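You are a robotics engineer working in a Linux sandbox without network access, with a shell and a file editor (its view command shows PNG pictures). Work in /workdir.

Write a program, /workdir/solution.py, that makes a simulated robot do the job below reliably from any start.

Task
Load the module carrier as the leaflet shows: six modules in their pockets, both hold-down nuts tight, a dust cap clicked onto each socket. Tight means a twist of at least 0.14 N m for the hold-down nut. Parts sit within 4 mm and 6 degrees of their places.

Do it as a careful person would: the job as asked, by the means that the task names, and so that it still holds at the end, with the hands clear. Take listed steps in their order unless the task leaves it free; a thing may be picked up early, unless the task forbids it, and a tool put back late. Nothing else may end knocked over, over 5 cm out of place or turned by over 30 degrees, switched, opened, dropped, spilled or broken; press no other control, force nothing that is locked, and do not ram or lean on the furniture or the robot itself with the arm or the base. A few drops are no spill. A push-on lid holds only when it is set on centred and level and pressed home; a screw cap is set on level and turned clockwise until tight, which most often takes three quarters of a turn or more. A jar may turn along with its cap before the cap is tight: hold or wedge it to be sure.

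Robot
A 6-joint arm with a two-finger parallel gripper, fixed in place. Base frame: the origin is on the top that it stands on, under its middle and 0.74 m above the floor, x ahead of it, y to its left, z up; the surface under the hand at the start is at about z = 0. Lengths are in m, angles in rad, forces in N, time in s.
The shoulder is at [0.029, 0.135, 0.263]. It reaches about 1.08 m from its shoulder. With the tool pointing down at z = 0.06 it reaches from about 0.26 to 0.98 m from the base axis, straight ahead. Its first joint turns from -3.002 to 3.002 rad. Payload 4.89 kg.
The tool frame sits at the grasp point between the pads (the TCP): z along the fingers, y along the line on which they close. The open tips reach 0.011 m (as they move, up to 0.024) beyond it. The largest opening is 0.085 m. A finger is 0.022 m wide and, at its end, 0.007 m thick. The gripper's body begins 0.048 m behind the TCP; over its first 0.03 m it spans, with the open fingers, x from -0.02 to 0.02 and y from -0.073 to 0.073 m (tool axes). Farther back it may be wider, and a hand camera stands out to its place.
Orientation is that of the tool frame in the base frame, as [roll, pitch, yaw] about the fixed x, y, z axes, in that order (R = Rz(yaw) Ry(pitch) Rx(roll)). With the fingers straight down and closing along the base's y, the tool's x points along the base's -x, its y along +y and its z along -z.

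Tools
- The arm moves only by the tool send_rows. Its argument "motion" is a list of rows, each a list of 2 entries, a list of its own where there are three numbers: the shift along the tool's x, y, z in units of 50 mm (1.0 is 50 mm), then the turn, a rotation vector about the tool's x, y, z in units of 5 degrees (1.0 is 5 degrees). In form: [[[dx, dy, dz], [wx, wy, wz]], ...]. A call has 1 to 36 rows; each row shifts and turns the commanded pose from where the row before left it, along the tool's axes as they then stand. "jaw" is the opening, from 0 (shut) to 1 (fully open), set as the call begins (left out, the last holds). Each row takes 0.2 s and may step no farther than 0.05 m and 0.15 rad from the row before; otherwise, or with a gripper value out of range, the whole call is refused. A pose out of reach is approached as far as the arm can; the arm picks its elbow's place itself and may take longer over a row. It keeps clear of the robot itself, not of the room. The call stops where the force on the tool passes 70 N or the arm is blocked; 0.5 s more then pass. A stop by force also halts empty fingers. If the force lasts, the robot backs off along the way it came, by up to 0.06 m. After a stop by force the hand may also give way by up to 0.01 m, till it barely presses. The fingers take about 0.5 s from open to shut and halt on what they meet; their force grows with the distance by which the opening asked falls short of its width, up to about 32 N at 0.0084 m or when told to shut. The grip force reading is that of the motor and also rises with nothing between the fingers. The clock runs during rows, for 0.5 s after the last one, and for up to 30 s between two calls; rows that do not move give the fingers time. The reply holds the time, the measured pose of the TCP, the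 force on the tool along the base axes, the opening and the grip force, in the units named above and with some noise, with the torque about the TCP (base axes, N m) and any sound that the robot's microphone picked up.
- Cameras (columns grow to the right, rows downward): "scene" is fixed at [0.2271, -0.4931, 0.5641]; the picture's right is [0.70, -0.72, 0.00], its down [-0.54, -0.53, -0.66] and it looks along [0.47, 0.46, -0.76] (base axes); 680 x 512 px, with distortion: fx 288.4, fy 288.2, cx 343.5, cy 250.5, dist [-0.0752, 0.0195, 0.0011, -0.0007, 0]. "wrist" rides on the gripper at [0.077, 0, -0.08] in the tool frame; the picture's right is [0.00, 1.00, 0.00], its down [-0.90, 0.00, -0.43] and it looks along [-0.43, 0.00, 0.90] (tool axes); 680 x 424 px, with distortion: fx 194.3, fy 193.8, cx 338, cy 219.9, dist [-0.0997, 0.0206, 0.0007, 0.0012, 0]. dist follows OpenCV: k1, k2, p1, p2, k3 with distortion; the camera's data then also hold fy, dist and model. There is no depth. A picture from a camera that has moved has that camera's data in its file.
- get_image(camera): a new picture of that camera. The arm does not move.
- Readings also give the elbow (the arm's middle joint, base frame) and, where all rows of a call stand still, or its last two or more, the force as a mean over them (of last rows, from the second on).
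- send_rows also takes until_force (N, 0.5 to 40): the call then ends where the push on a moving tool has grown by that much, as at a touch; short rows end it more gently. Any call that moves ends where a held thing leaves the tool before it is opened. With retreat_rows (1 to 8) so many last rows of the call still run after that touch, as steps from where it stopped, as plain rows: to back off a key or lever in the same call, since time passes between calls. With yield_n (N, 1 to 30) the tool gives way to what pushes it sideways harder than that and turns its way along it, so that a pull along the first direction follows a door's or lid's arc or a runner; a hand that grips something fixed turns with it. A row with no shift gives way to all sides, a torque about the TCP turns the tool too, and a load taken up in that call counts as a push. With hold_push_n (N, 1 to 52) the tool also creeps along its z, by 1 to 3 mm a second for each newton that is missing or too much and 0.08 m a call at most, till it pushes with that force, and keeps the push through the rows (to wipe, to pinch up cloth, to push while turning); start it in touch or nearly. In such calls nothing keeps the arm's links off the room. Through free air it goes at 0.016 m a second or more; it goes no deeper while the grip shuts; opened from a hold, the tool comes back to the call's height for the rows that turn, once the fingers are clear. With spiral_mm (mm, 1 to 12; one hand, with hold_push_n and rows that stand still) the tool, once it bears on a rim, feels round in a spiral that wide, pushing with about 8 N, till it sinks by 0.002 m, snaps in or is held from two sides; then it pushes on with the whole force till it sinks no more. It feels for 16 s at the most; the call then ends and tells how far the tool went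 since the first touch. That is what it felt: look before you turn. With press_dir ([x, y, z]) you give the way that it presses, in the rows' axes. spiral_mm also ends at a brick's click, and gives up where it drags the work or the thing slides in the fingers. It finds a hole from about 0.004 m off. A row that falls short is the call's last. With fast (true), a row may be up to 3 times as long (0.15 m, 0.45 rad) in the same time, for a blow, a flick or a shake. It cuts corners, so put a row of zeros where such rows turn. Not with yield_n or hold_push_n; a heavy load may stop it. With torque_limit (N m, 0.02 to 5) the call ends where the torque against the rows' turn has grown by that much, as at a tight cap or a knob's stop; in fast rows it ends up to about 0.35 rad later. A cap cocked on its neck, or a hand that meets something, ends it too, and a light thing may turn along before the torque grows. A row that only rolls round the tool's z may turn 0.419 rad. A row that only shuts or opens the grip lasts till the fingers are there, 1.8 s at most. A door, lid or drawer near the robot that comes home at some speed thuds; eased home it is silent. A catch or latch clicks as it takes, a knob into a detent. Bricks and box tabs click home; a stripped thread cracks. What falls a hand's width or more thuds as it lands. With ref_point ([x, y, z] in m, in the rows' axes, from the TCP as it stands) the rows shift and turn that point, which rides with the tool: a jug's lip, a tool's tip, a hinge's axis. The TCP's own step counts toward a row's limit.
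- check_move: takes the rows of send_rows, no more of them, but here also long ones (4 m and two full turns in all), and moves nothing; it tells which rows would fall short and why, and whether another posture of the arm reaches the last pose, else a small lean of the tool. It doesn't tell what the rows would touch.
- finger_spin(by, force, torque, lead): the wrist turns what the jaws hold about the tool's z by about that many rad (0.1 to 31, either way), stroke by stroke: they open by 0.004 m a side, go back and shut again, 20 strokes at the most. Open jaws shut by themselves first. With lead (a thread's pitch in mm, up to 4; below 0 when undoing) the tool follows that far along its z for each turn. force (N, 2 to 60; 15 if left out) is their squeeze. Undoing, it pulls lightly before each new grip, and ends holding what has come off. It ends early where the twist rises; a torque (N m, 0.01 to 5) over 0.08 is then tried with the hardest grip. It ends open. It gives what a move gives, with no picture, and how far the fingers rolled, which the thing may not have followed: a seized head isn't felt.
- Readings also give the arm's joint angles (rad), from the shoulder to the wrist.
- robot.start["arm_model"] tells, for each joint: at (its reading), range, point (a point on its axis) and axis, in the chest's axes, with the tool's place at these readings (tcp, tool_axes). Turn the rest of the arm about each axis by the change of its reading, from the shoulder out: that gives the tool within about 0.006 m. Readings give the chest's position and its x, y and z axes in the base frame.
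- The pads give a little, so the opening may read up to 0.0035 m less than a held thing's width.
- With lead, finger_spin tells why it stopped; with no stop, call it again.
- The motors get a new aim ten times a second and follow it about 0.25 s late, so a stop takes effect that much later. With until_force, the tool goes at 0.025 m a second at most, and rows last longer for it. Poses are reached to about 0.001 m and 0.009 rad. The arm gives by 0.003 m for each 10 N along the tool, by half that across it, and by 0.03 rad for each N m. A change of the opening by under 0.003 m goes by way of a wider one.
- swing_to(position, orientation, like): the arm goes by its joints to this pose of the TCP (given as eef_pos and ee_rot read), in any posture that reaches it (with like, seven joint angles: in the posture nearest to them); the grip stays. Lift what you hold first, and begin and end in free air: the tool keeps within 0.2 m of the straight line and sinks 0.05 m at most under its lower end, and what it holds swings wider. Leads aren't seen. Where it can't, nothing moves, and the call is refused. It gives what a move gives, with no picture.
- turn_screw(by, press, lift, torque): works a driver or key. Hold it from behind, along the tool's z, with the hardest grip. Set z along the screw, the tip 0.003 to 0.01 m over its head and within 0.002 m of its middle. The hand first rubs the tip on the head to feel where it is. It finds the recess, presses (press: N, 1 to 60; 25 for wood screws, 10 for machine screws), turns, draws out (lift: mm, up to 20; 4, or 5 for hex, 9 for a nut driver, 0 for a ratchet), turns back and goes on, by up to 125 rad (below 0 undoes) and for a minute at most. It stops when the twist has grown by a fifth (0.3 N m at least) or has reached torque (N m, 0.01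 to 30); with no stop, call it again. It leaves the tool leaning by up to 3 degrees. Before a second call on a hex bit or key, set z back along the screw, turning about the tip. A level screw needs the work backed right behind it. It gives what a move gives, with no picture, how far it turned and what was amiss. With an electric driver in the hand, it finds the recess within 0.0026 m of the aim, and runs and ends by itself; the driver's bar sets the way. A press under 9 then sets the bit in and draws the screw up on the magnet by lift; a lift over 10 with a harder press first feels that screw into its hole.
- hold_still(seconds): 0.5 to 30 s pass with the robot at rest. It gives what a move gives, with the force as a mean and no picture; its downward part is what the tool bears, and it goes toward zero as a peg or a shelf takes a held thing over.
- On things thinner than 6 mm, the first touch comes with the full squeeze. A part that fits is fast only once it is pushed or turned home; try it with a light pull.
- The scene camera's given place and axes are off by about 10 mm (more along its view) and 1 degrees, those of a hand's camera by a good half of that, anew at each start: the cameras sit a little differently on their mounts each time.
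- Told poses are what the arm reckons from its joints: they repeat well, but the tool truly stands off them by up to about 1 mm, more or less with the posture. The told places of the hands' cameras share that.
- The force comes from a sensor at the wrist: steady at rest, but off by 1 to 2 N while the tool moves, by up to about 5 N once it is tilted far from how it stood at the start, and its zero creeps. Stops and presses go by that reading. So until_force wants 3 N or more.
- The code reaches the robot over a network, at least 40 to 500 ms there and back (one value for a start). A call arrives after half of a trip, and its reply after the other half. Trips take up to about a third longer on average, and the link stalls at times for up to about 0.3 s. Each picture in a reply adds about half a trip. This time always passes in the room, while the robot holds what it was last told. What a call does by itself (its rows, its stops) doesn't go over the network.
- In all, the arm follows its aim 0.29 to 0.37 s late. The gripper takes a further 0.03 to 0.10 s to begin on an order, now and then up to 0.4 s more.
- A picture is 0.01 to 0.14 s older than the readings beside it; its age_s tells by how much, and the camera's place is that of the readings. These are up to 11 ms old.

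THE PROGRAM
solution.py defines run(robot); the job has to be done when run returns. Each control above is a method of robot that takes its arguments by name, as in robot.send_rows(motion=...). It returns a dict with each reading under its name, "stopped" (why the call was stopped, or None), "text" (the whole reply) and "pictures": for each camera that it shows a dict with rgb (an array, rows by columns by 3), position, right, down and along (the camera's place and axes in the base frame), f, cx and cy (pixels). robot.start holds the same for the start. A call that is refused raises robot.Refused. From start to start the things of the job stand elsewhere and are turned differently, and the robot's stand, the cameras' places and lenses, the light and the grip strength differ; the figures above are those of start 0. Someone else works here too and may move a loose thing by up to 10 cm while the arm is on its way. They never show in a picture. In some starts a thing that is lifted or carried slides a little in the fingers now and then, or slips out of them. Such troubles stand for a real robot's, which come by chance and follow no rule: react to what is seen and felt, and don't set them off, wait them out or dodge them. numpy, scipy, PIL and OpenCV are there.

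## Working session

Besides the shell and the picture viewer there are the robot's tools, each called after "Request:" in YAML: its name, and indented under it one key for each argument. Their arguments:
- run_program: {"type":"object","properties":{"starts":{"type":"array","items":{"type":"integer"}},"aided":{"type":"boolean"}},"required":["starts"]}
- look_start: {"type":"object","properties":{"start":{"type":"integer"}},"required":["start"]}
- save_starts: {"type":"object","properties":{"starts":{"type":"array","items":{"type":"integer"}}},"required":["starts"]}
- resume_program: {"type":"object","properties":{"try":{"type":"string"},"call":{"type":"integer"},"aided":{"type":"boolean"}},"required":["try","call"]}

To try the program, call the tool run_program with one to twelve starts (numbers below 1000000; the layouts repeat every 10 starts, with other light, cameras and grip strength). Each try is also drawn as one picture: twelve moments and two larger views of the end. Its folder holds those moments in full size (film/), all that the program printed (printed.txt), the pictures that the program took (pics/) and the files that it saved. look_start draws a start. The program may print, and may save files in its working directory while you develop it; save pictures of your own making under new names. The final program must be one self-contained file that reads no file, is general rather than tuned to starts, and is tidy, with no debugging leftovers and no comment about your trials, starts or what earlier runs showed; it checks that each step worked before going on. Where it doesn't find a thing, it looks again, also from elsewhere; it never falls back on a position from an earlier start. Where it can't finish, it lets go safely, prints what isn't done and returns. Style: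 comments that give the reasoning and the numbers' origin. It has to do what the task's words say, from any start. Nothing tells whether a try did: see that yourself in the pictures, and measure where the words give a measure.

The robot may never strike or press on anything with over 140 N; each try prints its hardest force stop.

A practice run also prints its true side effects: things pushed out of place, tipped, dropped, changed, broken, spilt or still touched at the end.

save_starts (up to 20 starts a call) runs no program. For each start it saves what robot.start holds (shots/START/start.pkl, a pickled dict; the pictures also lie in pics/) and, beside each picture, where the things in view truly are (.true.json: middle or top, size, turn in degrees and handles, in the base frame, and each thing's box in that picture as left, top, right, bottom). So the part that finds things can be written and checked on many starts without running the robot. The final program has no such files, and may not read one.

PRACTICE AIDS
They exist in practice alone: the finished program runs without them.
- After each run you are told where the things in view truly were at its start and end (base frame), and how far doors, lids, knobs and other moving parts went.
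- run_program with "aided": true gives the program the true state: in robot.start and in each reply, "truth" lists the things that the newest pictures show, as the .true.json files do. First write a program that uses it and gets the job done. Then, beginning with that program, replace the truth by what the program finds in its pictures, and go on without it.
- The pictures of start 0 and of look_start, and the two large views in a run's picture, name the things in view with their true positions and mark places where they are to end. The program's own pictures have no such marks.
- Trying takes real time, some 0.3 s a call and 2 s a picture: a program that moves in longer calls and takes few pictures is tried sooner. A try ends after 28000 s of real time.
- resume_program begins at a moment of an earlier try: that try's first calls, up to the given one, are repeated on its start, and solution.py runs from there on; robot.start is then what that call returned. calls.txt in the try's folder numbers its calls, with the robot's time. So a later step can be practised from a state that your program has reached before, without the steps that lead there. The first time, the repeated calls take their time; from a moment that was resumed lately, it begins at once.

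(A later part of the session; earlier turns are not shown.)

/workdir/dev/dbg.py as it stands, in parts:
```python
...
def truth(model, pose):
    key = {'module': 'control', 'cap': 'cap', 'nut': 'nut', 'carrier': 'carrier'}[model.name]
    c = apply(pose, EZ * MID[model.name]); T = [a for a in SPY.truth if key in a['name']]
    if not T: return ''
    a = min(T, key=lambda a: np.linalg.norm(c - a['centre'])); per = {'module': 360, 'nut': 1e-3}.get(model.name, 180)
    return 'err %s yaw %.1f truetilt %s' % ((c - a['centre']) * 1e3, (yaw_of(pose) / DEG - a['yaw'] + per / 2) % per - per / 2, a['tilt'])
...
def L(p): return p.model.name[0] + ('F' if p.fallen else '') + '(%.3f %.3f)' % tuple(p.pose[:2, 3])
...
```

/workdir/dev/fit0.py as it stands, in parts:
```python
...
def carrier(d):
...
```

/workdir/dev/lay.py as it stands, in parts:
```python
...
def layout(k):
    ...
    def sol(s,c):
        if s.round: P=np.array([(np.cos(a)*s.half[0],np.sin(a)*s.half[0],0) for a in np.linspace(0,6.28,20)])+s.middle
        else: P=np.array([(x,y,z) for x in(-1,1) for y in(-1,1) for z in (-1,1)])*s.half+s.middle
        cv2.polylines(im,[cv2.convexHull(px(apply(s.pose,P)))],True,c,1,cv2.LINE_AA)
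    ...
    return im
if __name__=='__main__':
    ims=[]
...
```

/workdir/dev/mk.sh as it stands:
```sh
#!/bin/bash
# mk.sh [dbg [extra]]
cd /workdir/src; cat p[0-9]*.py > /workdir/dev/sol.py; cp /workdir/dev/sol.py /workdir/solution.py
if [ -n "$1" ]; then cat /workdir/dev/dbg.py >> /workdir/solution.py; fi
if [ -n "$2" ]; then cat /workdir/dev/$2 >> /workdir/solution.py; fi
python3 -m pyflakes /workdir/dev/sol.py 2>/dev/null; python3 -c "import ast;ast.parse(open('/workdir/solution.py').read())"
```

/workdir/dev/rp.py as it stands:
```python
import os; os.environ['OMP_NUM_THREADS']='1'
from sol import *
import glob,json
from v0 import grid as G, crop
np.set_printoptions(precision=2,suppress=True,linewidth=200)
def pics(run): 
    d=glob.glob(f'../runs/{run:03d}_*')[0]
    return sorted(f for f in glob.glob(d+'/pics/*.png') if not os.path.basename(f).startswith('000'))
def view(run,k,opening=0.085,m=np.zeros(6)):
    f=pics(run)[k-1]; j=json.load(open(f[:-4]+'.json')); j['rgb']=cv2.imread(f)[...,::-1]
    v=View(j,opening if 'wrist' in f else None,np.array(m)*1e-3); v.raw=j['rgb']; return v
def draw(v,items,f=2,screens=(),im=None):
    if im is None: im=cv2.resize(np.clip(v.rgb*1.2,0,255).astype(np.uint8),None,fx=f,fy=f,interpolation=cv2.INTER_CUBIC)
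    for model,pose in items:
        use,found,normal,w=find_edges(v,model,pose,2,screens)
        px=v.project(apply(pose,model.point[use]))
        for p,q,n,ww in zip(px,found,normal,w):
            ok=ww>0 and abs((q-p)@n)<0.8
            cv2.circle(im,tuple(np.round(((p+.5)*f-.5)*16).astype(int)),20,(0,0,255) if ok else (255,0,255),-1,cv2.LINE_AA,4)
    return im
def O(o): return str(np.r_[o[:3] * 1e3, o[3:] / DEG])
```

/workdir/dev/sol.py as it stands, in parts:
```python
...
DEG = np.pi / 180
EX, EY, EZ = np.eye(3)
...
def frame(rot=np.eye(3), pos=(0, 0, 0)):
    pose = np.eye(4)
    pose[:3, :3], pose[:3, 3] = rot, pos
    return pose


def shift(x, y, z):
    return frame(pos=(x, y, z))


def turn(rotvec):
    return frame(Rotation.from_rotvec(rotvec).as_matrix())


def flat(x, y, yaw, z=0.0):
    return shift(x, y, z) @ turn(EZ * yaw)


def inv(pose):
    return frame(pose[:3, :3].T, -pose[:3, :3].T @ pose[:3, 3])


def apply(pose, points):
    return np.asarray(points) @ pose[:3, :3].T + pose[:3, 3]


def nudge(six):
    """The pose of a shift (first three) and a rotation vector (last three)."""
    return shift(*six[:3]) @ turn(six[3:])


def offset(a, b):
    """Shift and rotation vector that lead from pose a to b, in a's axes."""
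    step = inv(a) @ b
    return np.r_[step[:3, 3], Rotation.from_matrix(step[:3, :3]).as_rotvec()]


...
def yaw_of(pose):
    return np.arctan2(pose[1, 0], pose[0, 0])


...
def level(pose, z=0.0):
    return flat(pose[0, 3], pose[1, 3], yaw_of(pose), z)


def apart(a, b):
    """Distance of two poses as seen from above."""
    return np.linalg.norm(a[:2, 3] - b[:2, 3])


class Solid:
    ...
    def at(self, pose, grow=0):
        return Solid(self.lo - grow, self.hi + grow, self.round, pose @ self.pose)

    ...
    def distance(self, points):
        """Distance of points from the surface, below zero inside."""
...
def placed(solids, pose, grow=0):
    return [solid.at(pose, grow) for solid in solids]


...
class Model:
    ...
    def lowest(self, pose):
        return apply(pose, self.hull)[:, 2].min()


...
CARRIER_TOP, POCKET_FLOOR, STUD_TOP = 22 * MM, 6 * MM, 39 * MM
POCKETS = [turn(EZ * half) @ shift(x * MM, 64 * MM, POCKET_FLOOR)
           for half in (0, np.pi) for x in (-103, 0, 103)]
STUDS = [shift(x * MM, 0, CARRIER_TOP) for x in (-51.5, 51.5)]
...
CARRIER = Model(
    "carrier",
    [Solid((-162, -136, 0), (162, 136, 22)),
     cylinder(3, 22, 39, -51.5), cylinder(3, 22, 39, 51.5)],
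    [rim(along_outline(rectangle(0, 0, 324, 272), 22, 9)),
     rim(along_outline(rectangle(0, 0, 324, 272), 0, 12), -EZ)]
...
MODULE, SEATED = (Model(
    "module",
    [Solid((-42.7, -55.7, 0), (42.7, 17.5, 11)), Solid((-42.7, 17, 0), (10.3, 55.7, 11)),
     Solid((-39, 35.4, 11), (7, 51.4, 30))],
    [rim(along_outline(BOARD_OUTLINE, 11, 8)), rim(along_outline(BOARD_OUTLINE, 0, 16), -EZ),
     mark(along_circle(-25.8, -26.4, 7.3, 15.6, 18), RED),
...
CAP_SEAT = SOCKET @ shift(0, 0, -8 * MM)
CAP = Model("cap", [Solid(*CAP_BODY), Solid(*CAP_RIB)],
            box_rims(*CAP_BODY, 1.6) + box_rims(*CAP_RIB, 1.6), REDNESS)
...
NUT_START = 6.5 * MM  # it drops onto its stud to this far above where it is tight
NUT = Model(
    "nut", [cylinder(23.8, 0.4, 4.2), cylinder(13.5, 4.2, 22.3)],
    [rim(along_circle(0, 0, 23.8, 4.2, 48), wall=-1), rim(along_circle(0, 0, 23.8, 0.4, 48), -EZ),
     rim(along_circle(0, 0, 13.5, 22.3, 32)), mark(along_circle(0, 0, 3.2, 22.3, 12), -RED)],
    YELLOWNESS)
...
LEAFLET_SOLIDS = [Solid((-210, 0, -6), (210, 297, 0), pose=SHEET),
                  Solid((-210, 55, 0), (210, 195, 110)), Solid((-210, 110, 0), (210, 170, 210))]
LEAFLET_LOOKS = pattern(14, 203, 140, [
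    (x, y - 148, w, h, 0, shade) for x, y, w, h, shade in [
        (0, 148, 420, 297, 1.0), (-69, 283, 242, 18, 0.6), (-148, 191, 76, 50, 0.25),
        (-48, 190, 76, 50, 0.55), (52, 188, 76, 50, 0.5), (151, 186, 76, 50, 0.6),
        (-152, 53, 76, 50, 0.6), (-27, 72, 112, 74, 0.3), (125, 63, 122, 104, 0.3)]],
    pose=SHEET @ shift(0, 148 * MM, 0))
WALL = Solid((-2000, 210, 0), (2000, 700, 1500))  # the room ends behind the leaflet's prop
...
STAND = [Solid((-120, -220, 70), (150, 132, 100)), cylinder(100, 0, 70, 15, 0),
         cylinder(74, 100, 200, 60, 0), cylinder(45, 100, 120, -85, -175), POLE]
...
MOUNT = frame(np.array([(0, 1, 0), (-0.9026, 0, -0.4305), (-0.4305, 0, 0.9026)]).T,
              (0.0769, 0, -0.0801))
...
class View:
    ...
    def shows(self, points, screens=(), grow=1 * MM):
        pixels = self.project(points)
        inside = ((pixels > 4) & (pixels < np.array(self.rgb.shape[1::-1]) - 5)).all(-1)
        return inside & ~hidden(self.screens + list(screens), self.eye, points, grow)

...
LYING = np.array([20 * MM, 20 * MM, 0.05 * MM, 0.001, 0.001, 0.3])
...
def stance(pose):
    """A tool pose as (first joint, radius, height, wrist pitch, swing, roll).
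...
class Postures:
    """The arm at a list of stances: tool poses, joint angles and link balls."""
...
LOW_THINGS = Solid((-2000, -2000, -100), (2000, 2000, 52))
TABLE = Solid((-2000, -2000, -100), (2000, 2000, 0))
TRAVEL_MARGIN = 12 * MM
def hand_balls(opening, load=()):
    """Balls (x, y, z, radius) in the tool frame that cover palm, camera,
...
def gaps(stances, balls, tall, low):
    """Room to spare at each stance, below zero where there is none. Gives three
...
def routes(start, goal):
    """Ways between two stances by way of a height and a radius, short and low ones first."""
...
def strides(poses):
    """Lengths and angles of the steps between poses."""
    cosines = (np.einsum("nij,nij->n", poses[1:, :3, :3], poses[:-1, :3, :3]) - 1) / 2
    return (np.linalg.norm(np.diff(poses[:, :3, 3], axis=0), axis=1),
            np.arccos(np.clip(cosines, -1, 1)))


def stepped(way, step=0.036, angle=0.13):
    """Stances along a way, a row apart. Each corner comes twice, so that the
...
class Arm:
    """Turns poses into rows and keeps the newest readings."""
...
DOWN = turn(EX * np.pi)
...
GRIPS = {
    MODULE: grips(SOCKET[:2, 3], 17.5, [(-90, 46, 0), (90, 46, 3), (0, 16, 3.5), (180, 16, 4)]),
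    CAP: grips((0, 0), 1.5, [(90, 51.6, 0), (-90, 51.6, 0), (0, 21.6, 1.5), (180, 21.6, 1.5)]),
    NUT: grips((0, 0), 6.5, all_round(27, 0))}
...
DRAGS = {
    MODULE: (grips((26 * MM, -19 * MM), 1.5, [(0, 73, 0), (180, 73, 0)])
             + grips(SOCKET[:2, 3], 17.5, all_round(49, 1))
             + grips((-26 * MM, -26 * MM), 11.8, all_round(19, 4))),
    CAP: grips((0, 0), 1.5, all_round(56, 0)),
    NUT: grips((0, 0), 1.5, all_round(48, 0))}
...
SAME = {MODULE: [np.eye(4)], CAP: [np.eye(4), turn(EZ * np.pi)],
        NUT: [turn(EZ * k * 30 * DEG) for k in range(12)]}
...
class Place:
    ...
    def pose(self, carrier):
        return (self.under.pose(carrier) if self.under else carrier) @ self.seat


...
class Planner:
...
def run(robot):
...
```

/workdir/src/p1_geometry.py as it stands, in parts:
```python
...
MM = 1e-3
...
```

```bash
cd /workdir; cat > dev/mock.py <<'E'
"""Kinematic mock: true vision replaced by truth. python mock.py seed..."""
import sys, time, traceback
from lay import *
import sol
class Refused(Exception): pass
class Thing:
    def __init__(s,m,p): s.model=m; s.pose=p; s.place=None; s.z=0
class Fake:
    Refused=Refused
    def __init__(s,k,seed,pmove=0,pdrop=0,verbose=0):
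        s.L=layout(k); s.rng=np.random.default_rng(seed); s.things=[Thing(m,p) for m,p in s.L['parts']]
        s.carrier=s.L['carrier']; s.tool=shift(.3885,.2126,.2538)@turn(EZ*np.pi)@DOWN; s.op=.085; s.held=None; s.n=0; s.clock=0; s.pmove=pmove; s.pdrop=pdrop
        s.events=[]; s.start=s.reply(); s.npic=0
    def reply(s,**k): return dict(dict(eef_pos=s.tool[:3,3].tolist(),ee_rot=Rotation.from_matrix(s.tool[:3,:3]).as_euler('xyz').tolist(),opening=s.op,stopped=None,text='',clock=s.clock),**k)
    def get_image(s,camera):
        s.npic+=1; s.clock+=.5
        p=s.tool@MOUNT if camera=='wrist' else frame(np.array([(.7,-.72,0),(-.54,-.53,-.66),(.47,.46,-.76)]).T,(.2271,-.4931,.5641))
        w=camera=='wrist'
        return dict(pictures={camera:dict(rgb=np.full((424 if w else 512,680,3),100,np.uint8),position=p[:3,3],right=p[:3,0],down=p[:3,1],along=p[:3,2],f=194 if w else 288,cx=340,cy=220 if w else 250)})
    def check_move(s,motion): return {}
    def support(s,t,pose):
        c=inv(s.carrier)@pose
        for half in (np.eye(4),turn(EZ*np.pi)):
            if t.model is MODULE and any(apart(half@c,p)<.003 for p in POCKETS): return POCKET_FLOOR
            if t.model is NUT and any(apart(c,p)<.003 for p in STUDS): return CARRIER_TOP+NUT_START
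        if t.model is CAP and any(o.model is MODULE and apart(o.pose@CAP_SEAT,pose)<.003 for o in s.things): return .028
        return 0
    def send_rows(s,motion,jaw=None,until_force=None,**k):
        assert 1<=len(motion)<=36
        s.clock+=.7; heard=None
        if jaw is not None:
            assert 0<=jaw<=1
            if jaw==0 and not s.held:
                s.op=0
                tip=apply(s.tool,EZ*.015)
                for t in s.things:
                    if min(x.distance(tip) for x in placed(t.model.solids,t.pose))<.008 :
                        G=[g for g in GRIPS[t.model]+DRAGS[t.model]]
                        if t.model is NUT: s.op=.027
                        else:
                            g=min(G,key=lambda g:min(np.linalg.norm(offset(t.pose@q@g.tool,s.tool)*(1,1,1,.05,.05,.05)) for q in SAME[t.model])); s.op=g.width
                        s.held=t; s.rel=inv(s.tool)@t.pose
            elif jaw>0:
                s.op=jaw*.085
                if s.held:
                    t=s.held; s.held=None; z=s.support(t,t.pose); t.pose=level(t.pose,z)
        for r in motion:
            d=np.r_[np.array(r[0])*.05,np.array(r[1])*5*DEG]
            if np.linalg.norm(d[:3])>.05 or np.linalg.norm(d[3:])>.15: raise Refused('step')
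            s.tool=s.tool@nudge(d); s.clock+=.2
            j=Postures([stance(s.tool)])
            if np.abs(j.tools[0]-s.tool).max()>1e-4 or j.joints[0,2]<1e-3: s.events.append('UNREACH')
            hb=hand_balls(s.op); c=apply(s.tool,hb[:,:3])
            for t in s.things:
                if t is not s.held and np.linalg.norm(t.pose[:3,3]-s.tool[:3,3])<.2 and min((x.distance(c)-hb[:,3]).min() for x in placed(t.model.solids,t.pose))<-.002: s.events.append('HIT %s %d'%(t.model.name,s.clock))
            if s.held:
                t=s.held; t.pose=s.tool@s.rel; z=s.support(t,t.pose); low=t.model.lowest(t.pose)-t.model.lowest(np.eye(4))
                if low<z-1e-4:
                    if not until_force: s.events.append('RAM %s %.4f'%(t.model.name,low-z))
                    s.tool=shift(0,0,z-low)@s.tool; t.pose=s.tool@s.rel
                    return s.reply(stopped='force',heard='snap' if t.model is CAP and z>0 else None)
                if low>.03 and s.rng.random()<s.pdrop:
                    s.held=None; s.op=0; p=s.free(t,t.pose,.05); t.pose=p; s.events.append('drop '+t.model.name); return s.reply(stopped='left')
        if not s.held and len(motion)>6 and s.rng.random()<s.pmove:
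            loose=[t for t in s.things if t.pose[2,3]<.001]
            if loose:
                t=min(loose,key=lambda t:apart(t.pose,s.tool))
                if s.tool[2,3]>.06: t.pose=s.free(t,t.pose,.1); s.events.append('move '+t.model.name)
        return s.reply()
    def free(s,t,pose,r):
        for i in range(3000):
            p=flat(*(pose[:2,3]+s.rng.uniform(-1,1,2)*r*(.7+i/500)),yaw_of(pose)+s.rng.uniform(-.3,.3)); P=apply(p,t.model.hull)
            S=placed(CARRIER.solids,s.carrier)+placed(LEAFLET_SOLIDS,s.L['leaflet'])+[WALL.at(s.L['leaflet'])]+STAND+[x for o in s.things if o is not t for x in placed(o.model.solids,o.pose)]
            if min(x.distance(P).min() for x in S)>.006: return p
    def finger_spin(s,**k):
        s.clock+=160
        t=min(s.things,key=lambda t:apart(t.pose,s.tool)); assert t.model is NUT
        t.pose=level(t.pose,CARRIER_TOP+.0007); s.op=.038
        return s.reply(stopped='the twist rose')
R=None
def vis(view,p,screens=()): return view.shows(apply(p,EZ*.02)[None],screens).all()
def fit(view,model,guess,spread=LYING,screens=(),doubt=0):
    if model is CARRIER: C=[R.carrier,R.carrier@turn(EZ*np.pi)]
    else: C=[t.pose@q for t in R.things if t.model.name==model.name for q in SAME[t.model]]
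    if model is NUT: C=[frame(guess[:3,:3],c[:3,3]) for c in C]
    c=min(C,key=lambda c:np.linalg.norm(offset(guess,c)*(1,1,1,.05,.05,.05)))
    ok=np.linalg.norm(offset(guess,c)*(1,1,1,.05,.05,.05))<.01 and view.shows(apply(c,model.hull)).mean()>.3
    return (c,.9) if ok else (guess,.1)
def candidates(view,model,centre,half,rise,screens):
    return [level(t.pose,rise) for t in R.things if t.model is model and np.abs(t.pose[:2,3]-centre).max()<half and vis(view,t.pose,screens) and np.linalg.norm(t.pose[:3,3]-view.eye)<(.5 if view.rgb.shape[0]==424 else 1.1)]
def find(views,looks,*a,**k): return (R.L['leaflet'] if looks is LEAFLET_LOOKS else (R.carrier if not a or np.shape(a[0])!=(4,4) or np.cos(yaw_of(a[0])-yaw_of(R.carrier))>0 else R.carrier@turn(EZ*np.pi))),.8
sol.fit=fit; sol.candidates=candidates; sol.find_large=find; sol.find_near=find; sol.calibrate=lambda v,c,s:(np.zeros(6),c)
_plan=Planner.plan
def plan(self,place):
    t=time.time(); r=_plan(self,place); t=time.time()-t
    if t>3: R.events.append('slow%.0f'%t)
    return r
Planner.plan=plan
for n in ('take','shove'):
    def w(n=n,f=getattr(Job,n)):
        def g(self,p):
            if p.action!='put' or p.grip.lean: R.events.append('%s:%s%d'%(p.action,p.part.model.name[0],round(p.grip.lean/DEG)))
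            return f(self,p)
        setattr(Job,n,g)
    w()
def go(k,seed=0,**kw):
    global R
    R=Fake(k,seed,**kw); t=time.time()
    try: run(R)
    except Exception: traceback.print_exc()
    print('##',k,seed,len(R.things),'clock %.0f pics %d cpu %.0f'%(R.clock,R.npic,time.time()-t),' '.join(dict.fromkeys(R.events)),flush=True)
if __name__=='__main__':
    pm,pd=float(sys.argv[1]),float(sys.argv[2])
    for a in sys.argv[3:]: go(int(a)%10,int(a),pmove=pm,pdrop=pd)
E
dev/mk.sh; cd dev; (timeout 550 python3 mock.py 0 0 0 1 2 3 4 > /tmp/a.txt 2>&1 &  timeout 550 python3 mock.py 0 0 5 6 7 8 9 > /tmp/b.txt 2>&1; wait); cat /tmp/a.txt /tmp/b.txt | cut -c1-300 | tail -80
```

```text
The carrier is loaded.
## 0 0 14 clock 791 pics 86 cpu 6 put:m-30
The carrier is loaded.
## 1 1 14 clock 773 pics 86 cpu 5 put:m-15 put:m22
The carrier is loaded.
## 2 2 14 clock 807 pics 86 cpu 9 put:m15 put:m30 put:c15
The carrier is loaded.
## 3 3 14 clock 886 pics 105 cpu 7 put:m22 park:m22 put:m-8 put:c-8
The carrier is loaded.
## 4 4 14 clock 789 pics 86 cpu 6 put:m8 put:m-8 put:m22 put:n15 put:c-8
The carrier is loaded.
## 5 5 14 clock 874 pics 105 cpu 7 put:m8 put:m-15 put:m-22 put:c8 put:c-8 put:c-15
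module 6: the fingers missed the module
module 6: the fingers missed the module
module 6: the fingers missed the module
module 6: the fingers missed the module
module 6: the fingers missed the module
module 6: the fingers missed the module
module 6: the fingers missed the module
module 6: the fingers missed the module
Not done: module 6, nut 1, nut 2, cap 1, cap 2, cap 3, cap 4, cap 5, cap 6
## 6 6 14 clock 366 pics 69 cpu 19 put:m-8 park:m38 drag:m30
module 1: no clear way to the next pose
module 1: no clear way to the next pose
module 1: no clear way to the next pose
module 1: no clear way to the next pose
module 1: no clear way to the next pose
module 1: no clear way to the next pose
module 1: no clear way to the next pose
module 1: no clear way to the next pose
Not done: module 1, module 2, module 3, module 4, module 5, module 6, nut 1, nut 2, cap 1, cap 2, cap 3, cap 4, cap 5, cap 6
## 7 7 14 clock 227 pics 35 cpu 32 put:m-8
The carrier is loaded.
## 8 8 14 clock 788 pics 86 cpu 6 put:m22 put:n8
module 6: the module does not show between the fingers
module 6: the module does not show between the fingers
module 6: the module does not show between the fingers
module 6: the module does not show between the fingers
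module 6: the module does not show between the fingers
module 6: the module does not show between the fingers
module 6: the module does not show between the fingers
module 6: the module does not show between the fingers
Not done: module 6, nut 1, nut 2, cap 1, cap 2, cap 3, cap 4, cap 5, cap 6
## 9 9 14 clock 418 pics 80 cpu 34 put:m15 park:m60
```

```bash
cd /workdir/dev; python3 lay.py; cat > t16.py <<'E'
from mock import *
import mock
_t=Arm.travel
def travel(self,goal,tall,low,load=(),opening=None):
    try: return _t(self,goal,tall,low,load,opening)
    except Trouble:
        print('from',stance(self.tool),self.tool[:3,3],'to',stance(goal),goal[:3,3],len(load))
        balls = np.vstack([hand_balls(self.opening, load), hand_balls(opening or self.opening)])
        for c in (self.tool,goal):
            j,b,o=gaps([stance(c)],balls,tall,[TABLE]); print(j,b*1e3,o*1e3)
        raise
Arm.travel=travel
_p=Planner.plan
def plan(s,pl):
    r=_p(s,pl); print(pl.name,r.action,r.part.pose[:2,3],yaw_of(r.part.pose)/DEG,r.grip.width,r.grip.lean/DEG); return r
Planner.plan=plan
sol.TRIES=2
for k in sys.argv[1:]: go(int(k))
E
python3 t16.py 7 | head -40; python3 t16.py 6 9 | uniq | head -60
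```

```text
0 14 [ 0.55 -0.04] -45.00000000000001 [-14.14 165.13   0.     0.     0.     0.  ] False
1 14 [ 0.54 -0.05] -45.00000000000001 [-14. 165.   0.   0.   0.   0.] True
2 14 [ 0.52 -0.11] -48.0 [-14. 165.   0.   0.   0.   0.] True
3 14 [ 0.35 -0.29] -88.0 [ 16.56 177.09   0.     0.     0.     0.  ] False
4 14 [0.47 0.03] -48.0 [ 35.54 181.39   0.     0.     0.     2.  ] False
5 14 [ 0.33 -0.42] -84.0 [ 18.5  204.69   0.     0.     0.    -6.  ] False
6 14 [0.68 0.21] -137.0 [-14. 165.   0.   0.   0.   0.] True
7 14 [ 0.22 -0.35] 4.0 [355.  30.   0.   0.   0. -90.] True
8 14 [ 0.4  -0.23] 46.0 [355.23  30.3    0.     0.     0.   -90.  ] False
9 14 [ 0.31 -0.34] -87.0 [-43.58 168.03   0.     0.     0.    -2.  ] False
module 1 put [ 0.35 -0.11] 25.0 0.046 -8.0
module 1 put [ 0.35 -0.11] 25.0 0.046 -8.0
from [-0.87  0.23  0.11  0.13  1.53 -2.88] [ 0.32 -0.08  0.11] to [-1.93  0.23  0.11  0.13  1.63  2.72] [ 0.09 -0.26  0.11] 51
[[2.03 0.16 0.1  2.24 1.18 0.14]] [[ 95.87 137.27 123.97 183.36 137.26 273.27 153.9 ]] [[154.64 193.44 248.44 348.44  66.  ]]
[[0.97 0.16 0.1  2.23 1.17 0.3 ]] [[ 91.42  22.41  19.81 150.5  123.16 105.86  19.41]] [[405.51 449.99 501.25 582.7   66.  ]]
module 1: no clear way to the next pose
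module 1 put [ 0.4  -0.11] 24.999999999999932 0.046 -8.0
module 1 put [ 0.4  -0.11] 24.999999999999932 0.046 -8.0
from [-0.74  0.28  0.11  0.13  1.52 -2.75] [ 0.37 -0.08  0.11] to [-1.93  0.23  0.11  0.13  1.63  2.72] [ 0.09 -0.26  0.11] 51
[[2.16 0.3  0.22 2.21 1.17 0.27]] [[125.68 137.27 170.45 228.47 166.25 307.09 137.28]] [[109.7  143.49 198.49 298.49  66.  ]]
[[0.97 0.16 0.1  2.23 1.17 0.3 ]] [[ 91.42  22.41  19.81 150.5  123.16 105.86  19.41]] [[405.51 449.99 501.25 582.7   66.  ]]
module 1: no clear way to the next pose
Not done: module 1, module 2, module 3, module 4, module 5, module 6, nut 1, nut 2, cap 1, cap 2, cap 3, cap 4, cap 5, cap 6
## 7 0 14 clock 96 pics 17 cpu 9 put:m-8
module 1 put [0.57 0.5 ] -33.0 0.046 0.0
module 2 put [0.53 0.01] -131.0 0.046 0.0
module 3 put [ 0.44 -0.18] 43.99999999999999 0.016 0.0
module 4 put [0.89 0.38] -160.0 0.016 -8.0
module 5 park [0.97 0.52] 149.0 0.046 38.0
module 5 put [0.7  0.51] 149.0 0.046 0.0
module 5 put [0.69 0.51] 149.00000000000009 0.046 0.0
module 6 drag [0.83 0.68] -75.0 0.019 29.999999999999996
module 6: the fingers missed the module
module 6 drag [0.83 0.68] -75.0 0.019 29.999999999999996
module 6: the fingers missed the module
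Not done: module 6, nut 1, nut 2, cap 1, cap 2, cap 3, cap 4, cap 5, cap 6
## 6 0 14 clock 283 pics 57 cpu 9 put:m-8 park:m38 drag:m30
from [-1.75  0.69  0.23  0.    1.57 -0.36] [ 0.07 -0.7   0.23] to [-2.62  0.33  0.22  0.34  1.63 -0.17] [-0.17 -0.27  0.22] 0
[[1.15 0.86 1.18 2.68 1.22 2.66]] [[104.83  24.31 430.11 504.19 387.35 426.28  24.31]] [[446.   449.27 476.79 535.7  218.75]]
[[0.28 0.28 0.63 2.84 1.17 2.85]] [[107.22  11.42 130.4  248.74 242.89 115.33  11.42]] [[610.17 650.45 626.94 531.89 203.44]]
from [-1.75  0.69  0.23  0.    1.57 -0.36] [ 0.07 -0.7   0.23] to [-2.66  0.36  0.18  0.69  1.71 -0.17] [-0.21 -0.26  0.18] 0
[[1.15 0.86 1.18 2.68 1.22 2.66]] [[104.83  24.31 430.11 504.19 387.35 426.28  24.31]] [[446.   449.27 476.79 535.7  218.75]]
[[0.24 0.6  0.85 2.6  1.09 2.85]] [[ 98.48  10.55 111.32 249.2  286.71 109.02  18.73]] [[653.8  688.2  703.38 653.59 164.36]]
from [ 0.38  0.23  0.18  0.67  1.77 -0.25] [0.24 0.16 0.18] to [-2.62  0.35  0.22  0.34  1.63 -0.16] [-0.19 -0.28  0.22] 0
[[2.52 0.31 0.49 2.68 1.03 2.77]] [[ 87.14 137.27 106.25 194.57 155.93 409.68 140.42]] [[299.39 299.16 315.57 247.77 164.36]]
[[0.28 0.32 0.67 2.84 1.17 2.86]] [[107.58   9.1  140.59 264.47 259.15 128.17   9.1 ]] [[622.46 666.14 638.35 549.11 203.44]]
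from [ 0.38  0.23  0.18  0.67  1.77 -0.25] [0.24 0.16 0.18] to [2.78 0.23 0.18 0.67 1.36 0.26] [-0.22 -0.09  0.18] 0
[[2.52 0.31 0.49 2.68 1.03 2.77]] [[ 87.14 137.27 106.25 194.57 155.93 409.68 140.42]] [[299.39 299.16 315.57 247.77 164.36]]
[[0.12 0.32 0.5  2.68 1.01 2.76]] [[135.21  15.35  95.9  147.65 174.64 115.15 100.95]] [[622.45 673.1  638.38 547.86 164.36]]
from [ 0.14  0.23  0.14  0.95  1.74 -0.12] [0.28 0.12 0.14] to [-1.43  0.82  0.23  0.    1.57 -0.03] [ 0.31 -0.79  0.23] 0
[[2.76 0.61 0.6  2.59 1.06 2.9 ]] [[ 97.29 137.27 107.35 185.85 156.32 395.61 243.14]] [[179.12 220.59 188.77 140.79 122.18]]
[[1.47 1.01 0.62 2.77 1.22 2.99]] [[119.1  137.27 382.33 457.54 356.48 394.92 153.72]] [[330.33 330.44 336.02 297.29 218.75]]
from [ 0.14  0.23  0.14  0.95  1.74 -0.12] [0.28 0.12 0.14] to [-1.49  0.8   0.23  0.    1.57 -0.09] [ 0.26 -0.79  0.23] 0
[[2.76 0.61 0.6  2.59 1.06 2.9 ]] [[ 97.29 137.27 107.35 185.85 156.32 395.61 243.14]] [[179.12 220.59 188.77 140.79 122.18]]
[[1.41 1.06 0.71 2.81 1.22 2.93]] [[117.04 130.33 395.22 464.65 361.23 399.83 130.33]] [[356.99 356.4  366.48 346.84 218.75]]
from [ 0.14  0.23  0.14  0.95  1.74 -0.12] [0.28 0.12 0.14] to [-1.37  0.83  0.23 -0.    1.57  0.03] [ 0.36 -0.79  0.23] 0
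[[2.76 0.61 0.6  2.59 1.06 2.9 ]] [[ 97.29 137.27 107.35 185.85 156.32 395.61 243.14]] [[179.12 220.59 188.77 140.79 122.18]]
[[1.53 0.97 0.53 2.73 1.22 2.99]] [[121.21 137.27 369.8  451.05 352.12 391.79 175.95]] [[296.85 305.33 299.23 247.65 218.75]]
from [ 0.14  0.23  0.14  0.95  1.74 -0.12] [0.28 0.12 0.14] to [-2.68  0.32  0.22  0.34  1.65 -0.22] [-0.18 -0.25  0.22] 0
[[2.76 0.61 0.6  2.59 1.06 2.9 ]] [[ 97.29 137.27 107.35 185.85 156.32 395.61 243.14]] [[179.12 220.59 188.77 140.79 122.18]]
[[0.22 0.25 0.6  2.85 1.15 2.8 ]] [[102.57  23.15 123.49 239.33 231.97 112.32  15.49]] [[601.64 656.16 618.99 520.36 203.44]]
from [-1.89  0.5   0.22 -0.22  1.84  0.87] [-0.03 -0.5   0.22] to [2.71 0.22 0.18 0.68 1.4  0.21] [-0.21 -0.07  0.18] 0
[[1.01 0.44 0.63 2.13 0.96 2.15]] [[ 97.49  12.47 252.06 374.23 309.46 245.38  12.47]] [[444.08 447.1  477.61 548.22 203.44]]
[[0.19 0.3  0.48 2.67 1.05 2.81]] [[120.86   8.83  88.85 136.54 159.67 126.86 107.2 ]] [[615.3  667.38 631.7  539.24 164.36]]
from [ 0.06  0.24  0.22  0.34  1.67 -0.27] [0.29 0.13 0.22] to [-2.65  0.33  0.22  0.34  1.64 -0.2 ] [-0.18 -0.26  0.22] 0
[[2.84 0.02 0.41 2.8  1.13 2.75]] [[ 98.11  79.66 160.32 235.43 167.46 418.6   79.66]] [[260.75 262.02 270.31 242.55 203.44]]
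[[0.25 0.28 0.63 2.84 1.16 2.82]] [[104.55  17.41 130.45 249.2  242.68 119.17  17.41]] [[610.37 660.51 627.13 532.22 203.44]]
module 1 put [ 0.39 -0.11] -94.0 0.046 0.0
module 2 put [ 0.29 -0.69] -2.0 0.046 0.0
module 3 put [ 0.53 -0.66] 149.0 0.046 0.0
module 4 put [0.46 0.05] 124.0 0.046 0.0
module 5 put [ 0.21 -0.08] -114.0 0.046 14.999999999999998
module 6 park [0.2  0.07] 65.0 0.046 59.99999999999999
module 6: the module does not show between the fingers
module 6 park [0.2  0.07] 64.99999999999996 0.046 59.99999999999999
module 6: the module does not show between the fingers
Not done: module 6, nut 1, nut 2, cap 1, cap 2, cap 3, cap 4, cap 5, cap 6
## 9 0 14 clock 327 pics 62 cpu 35 put:m15 park:m60
```

View /workdir/pics/a.png

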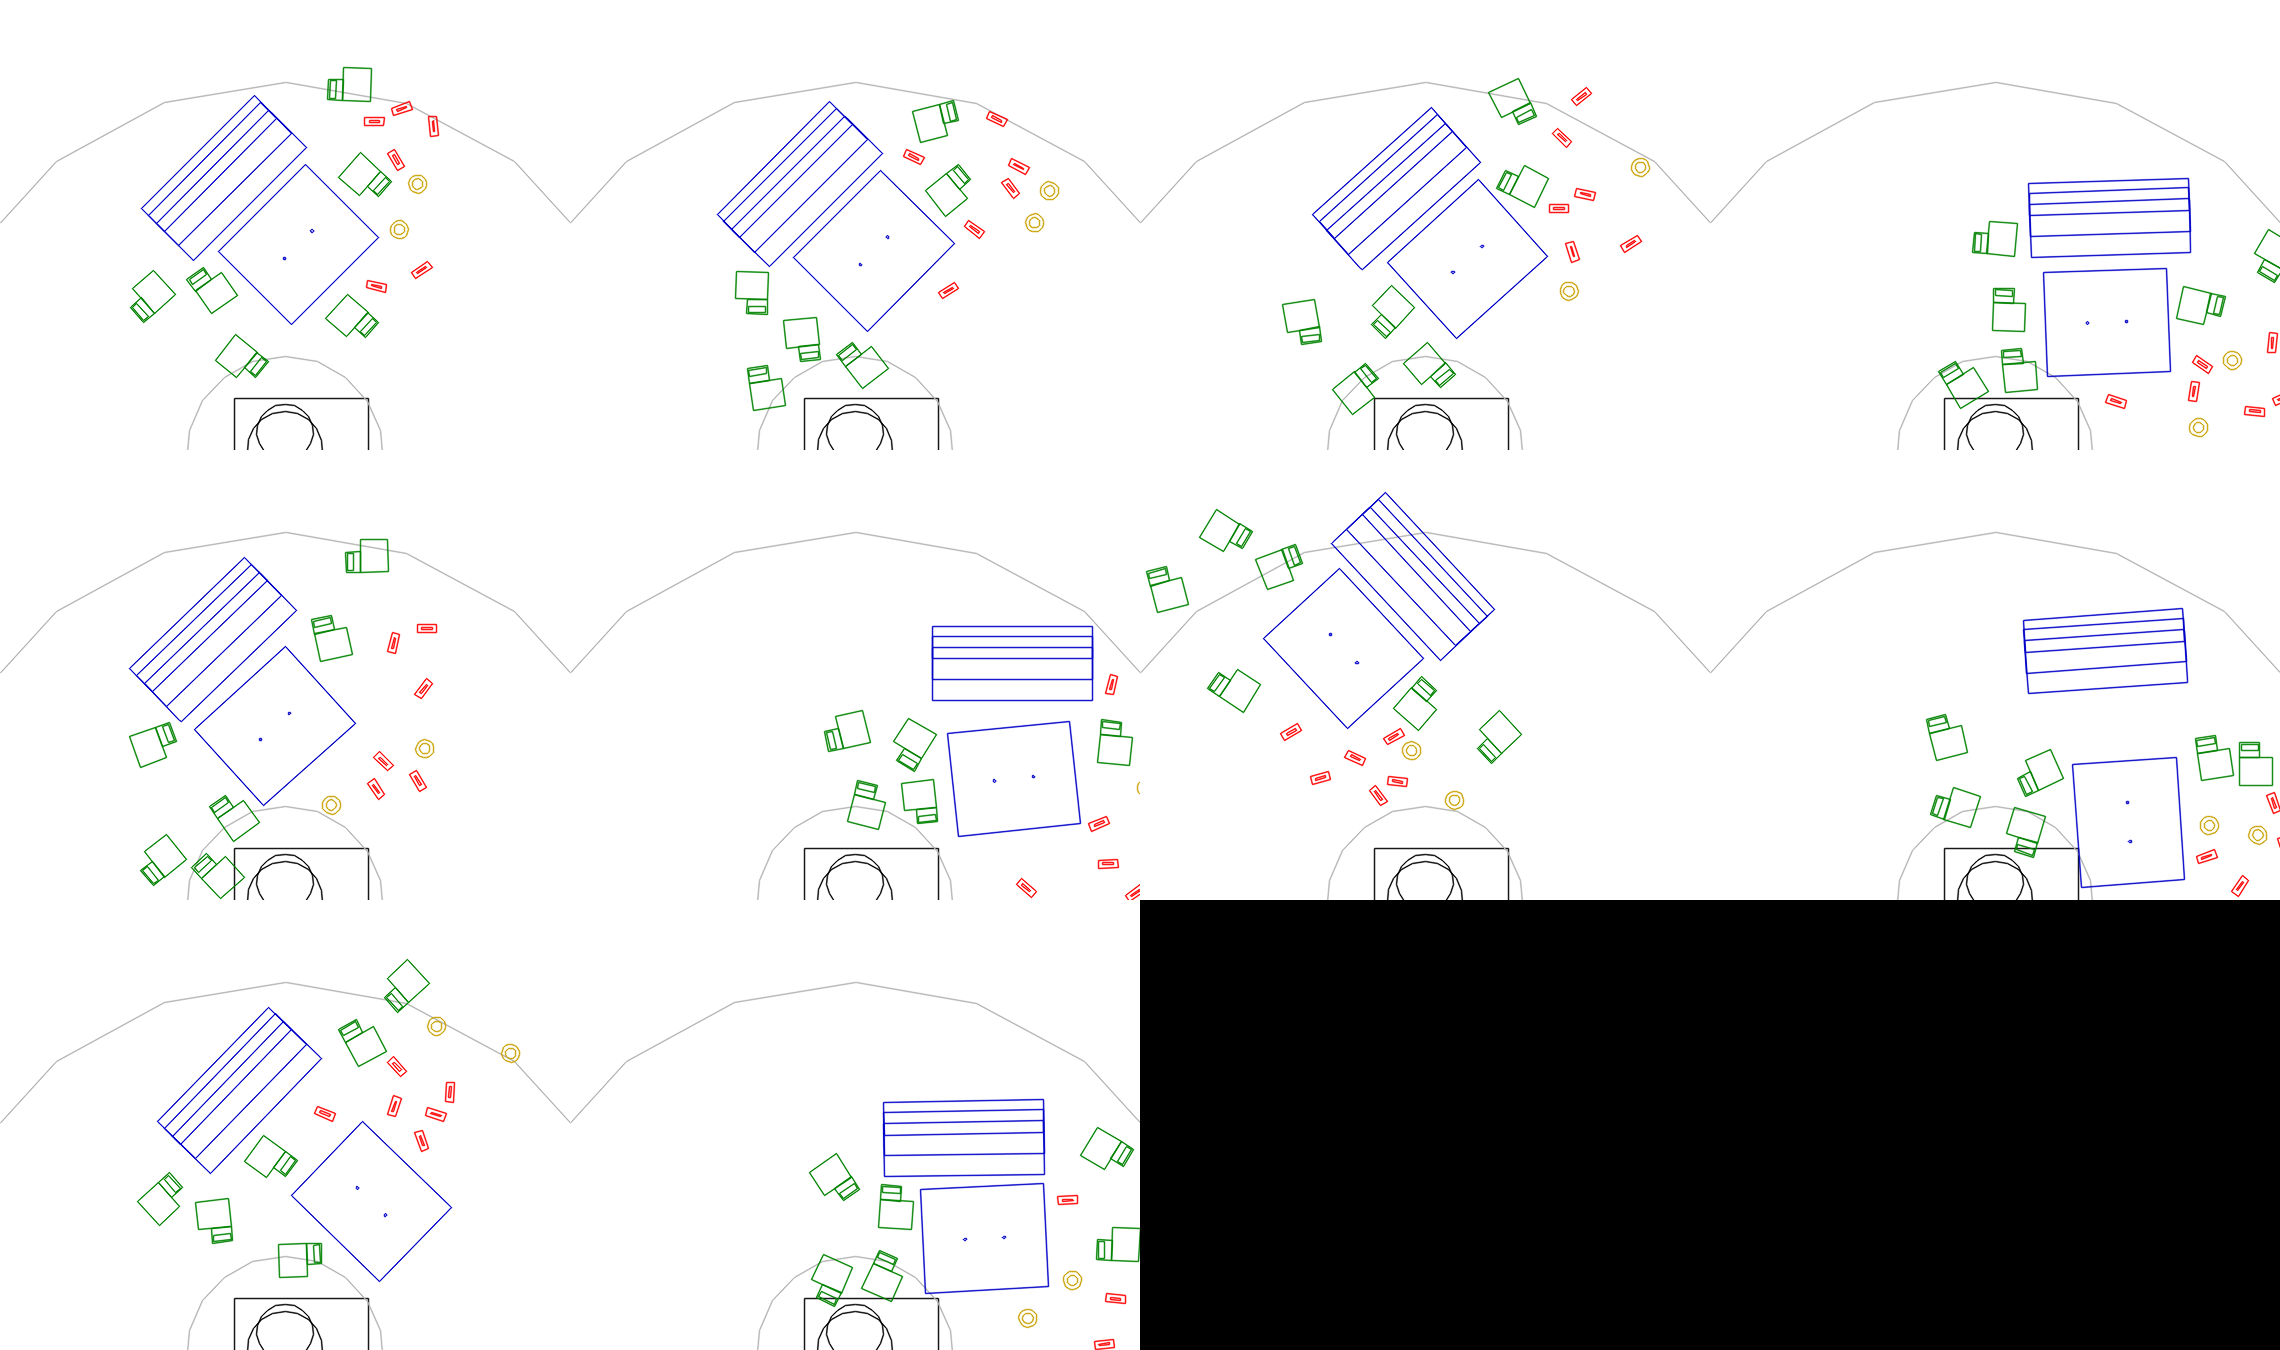

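```bash
cd /workdir/dev; cat > t17.py <<'E'
from mock import *
import mock,collections
_t=Arm.travel
N=[0]
def travel(self,goal,tall,low,load=(),opening=None):
    try: return _t(self,goal,tall,low,load,opening)
    except Trouble:
        N[0]+=1
        print('from',stance(self.tool),self.tool[:3,3],'to',stance(goal),goal[:3,3],len(load))
        balls = np.vstack([hand_balls(self.opening, load), hand_balls(opening or self.opening)])
        ends = np.array([self.tool[:3, 3], goal[:3, 3]])
        low = [solid for solid in low if solid.distance(ends).min() < 0.2] + [TABLE, LOW_THINGS]
        C=collections.Counter()
        for way in routes(stance(self.tool), stance(goal)):
            stances = stepped(way, 0.018, 0.13)
            joints, body, others = gaps(stances, balls, tall, low)
            lengths, angles = strides(Postures(stances).tools)
            gone = np.r_[0, np.cumsum(lengths + 0.08 * angles)]
            table = np.hstack([body, others])
            need = np.tile(np.minimum(table[0], table[-1]), (len(table), 1))
            need[:, -1] = np.minimum(table[0, -1] + 0.3 * gone, table[-1, -1] + 0.3 * (gone[-1] - gone))
            bad=(table < np.minimum(need, TRAVEL_MARGIN) - 1 * MM); jb=(joints < np.minimum(np.minimum(joints[0], joints[-1]), 0) - 0.01)
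            C[tuple((int(k),round(np.flatnonzero(bad[:,k])[0]/len(bad),1),int(table[:,k].min()*1e3)) for k in np.flatnonzero(bad.any(0))),tuple(np.flatnonzero(jb.any(0)).tolist())]+=1
        for k,v in sorted(C.items(),key=lambda kv:len(kv[0][0])+len(kv[0][1]))[:4]: print('   ',v,k)
        raise
Arm.travel=travel
sol.TRIES=1
for k in sys.argv[1:]: go(int(k))
E
python3 t17.py 7 9 | cut -c1-200
```

```text
from [-0.87  0.23  0.11  0.13  1.53 -2.88] [ 0.32 -0.08  0.11] to [-1.93  0.23  0.11  0.13  1.63  2.72] [ 0.09 -0.26  0.11] 51
    1 (((2, np.float64(0.4), -4),), ())
    3 ((), (1,))
    3 (((2, np.float64(0.3), -7), (19, np.float64(0.1), 9)), ())
    3 (((1, np.float64(0.9), 4), (6, np.float64(0.9), 1)), ())
module 1: no clear way to the next pose
Not done: module 1, module 2, module 3, module 4, module 5, module 6, nut 1, nut 2, cap 1, cap 2, cap 3, cap 4, cap 5, cap 6
## 7 0 14 clock 74 pics 14 cpu 8 put:m-8
from [-1.75  0.69  0.23  0.    1.57 -0.36] [ 0.07 -0.7   0.23] to [-2.62  0.33  0.22  0.34  1.63 -0.17] [-0.17 -0.27  0.22] 0
    5 (((1, np.float64(0.1), -65), (6, np.float64(0.1), -65)), ())
    1 (((1, np.float64(0.1), -60), (6, np.float64(0.1), -60)), ())
    16 (((1, np.float64(0.4), -52), (6, np.float64(0.4), -52)), ())
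    16 (((1, np.float64(0.3), -50), (6, np.float64(0.3), -50)), ())
from [-1.75  0.69  0.23  0.    1.57 -0.36] [ 0.07 -0.7   0.23] to [-2.66  0.36  0.18  0.69  1.71 -0.17] [-0.21 -0.26  0.18] 0
    5 (((1, np.float64(0.1), -52), (6, np.float64(0.1), -52)), ())
    1 (((1, np.float64(0.1), -63), (6, np.float64(0.1), -63)), ())
    16 (((1, np.float64(0.4), -59), (6, np.float64(0.4), -59)), ())
    16 (((1, np.float64(0.3), -72), (6, np.float64(0.3), -72)), ())
from [ 0.38  0.23  0.18  0.67  1.77 -0.25] [0.24 0.16 0.18] to [-2.62  0.35  0.22  0.34  1.63 -0.16] [-0.19 -0.28  0.22] 0
    5 (((1, np.float64(0.8), -55), (6, np.float64(0.8), -55)), ())
    16 (((1, np.float64(0.7), -57), (6, np.float64(0.7), -57)), ())
    1 (((1, np.float64(0.7), -49), (6, np.float64(0.7), -49)), ())
    4 (((1, np.float64(0.7), -53), (6, np.float64(0.7), -53)), ())
from [ 0.38  0.23  0.18  0.67  1.77 -0.25] [0.24 0.16 0.18] to [2.78 0.23 0.18 0.67 1.36 0.26] [-0.22 -0.09  0.18] 0
    10 (((1, np.float64(0.7), -2),), ())
    37 (((1, np.float64(0.7), -9),), ())
    4 (((1, np.float64(0.6), -2),), ())
    3 (((1, np.float64(0.6), -9),), ())
from [ 0.14  0.23  0.14  0.95  1.74 -0.12] [0.28 0.12 0.14] to [-1.43  0.82  0.23  0.    1.57 -0.03] [ 0.31 -0.79  0.23] 0
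    24 ((), (1,))
    1 (((10, np.float64(0.3), -35),), ())
    2 (((10, np.float64(0.1), -198),), ())
    3 (((10, np.float64(0.2), -58),), ())
from [ 0.14  0.23  0.14  0.95  1.74 -0.12] [0.28 0.12 0.14] to [-1.49  0.8   0.23  0.    1.57 -0.09] [ 0.26 -0.79  0.23] 0
    24 ((), (1,))
    1 (((10, np.float64(0.3), -25),), ())
    2 (((10, np.float64(0.1), -199),), ())
    3 (((10, np.float64(0.2), -59),), ())
from [ 0.14  0.23  0.14  0.95  1.74 -0.12] [0.28 0.12 0.14] to [-1.37  0.83  0.23 -0.    1.57  0.03] [ 0.36 -0.79  0.23] 0
    24 ((), (1,))
    1 (((10, np.float64(0.3), -46),), ())
    2 (((10, np.float64(0.1), -198),), ())
    3 (((10, np.float64(0.2), -58),), ())
from [ 0.14  0.23  0.14  0.95  1.74 -0.12] [0.28 0.12 0.14] to [-2.68  0.32  0.22  0.34  1.65 -0.22] [-0.18 -0.25  0.22] 0
    4 (((1, np.float64(0.7), -59), (6, np.float64(0.7), -59)), ())
    1 (((1, np.float64(0.7), -60), (6, np.float64(0.7), -60)), ())
    16 (((1, np.float64(0.7), -65), (6, np.float64(0.7), -65)), ())
    5 (((1, np.float64(0.7), -64), (6, np.float64(0.7), -64)), ())
from [-1.89  0.5   0.22 -0.22  1.84  0.87] [-0.03 -0.5   0.22] to [2.71 0.22 0.18 0.68 1.4  0.21] [-0.21 -0.07  0.18] 0
    5 (((1, np.float64(0.9), -2),), ())
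    1 (((1, np.float64(0.8), -3),), ())
    24 (((1, np.float64(0.8), -4),), ())
    1 (((1, np.float64(0.7), -18),), ())
from [ 0.06  0.24  0.22  0.34  1.67 -0.27] [0.29 0.13 0.22] to [-2.65  0.33  0.22  0.34  1.64 -0.2 ] [-0.18 -0.26  0.22] 0
    5 (((1, np.float64(0.7), -66), (6, np.float64(0.7), -66)), ())
    16 (((1, np.float64(0.7), -52), (6, np.float64(0.7), -52)), ())
    2 (((1, np.float64(0.7), -54), (6, np.float64(0.7), -54)), ())
    2 (((1, np.float64(0.7), -62), (6, np.float64(0.7), -62)), ())
module 6: the module does not show between the fingers
Not done: module 6, nut 1, nut 2, cap 1, cap 2, cap 3, cap 4, cap 5, cap 6
## 9 0 14 clock 312 pics 59 cpu 47 put:m15 park:m60
```

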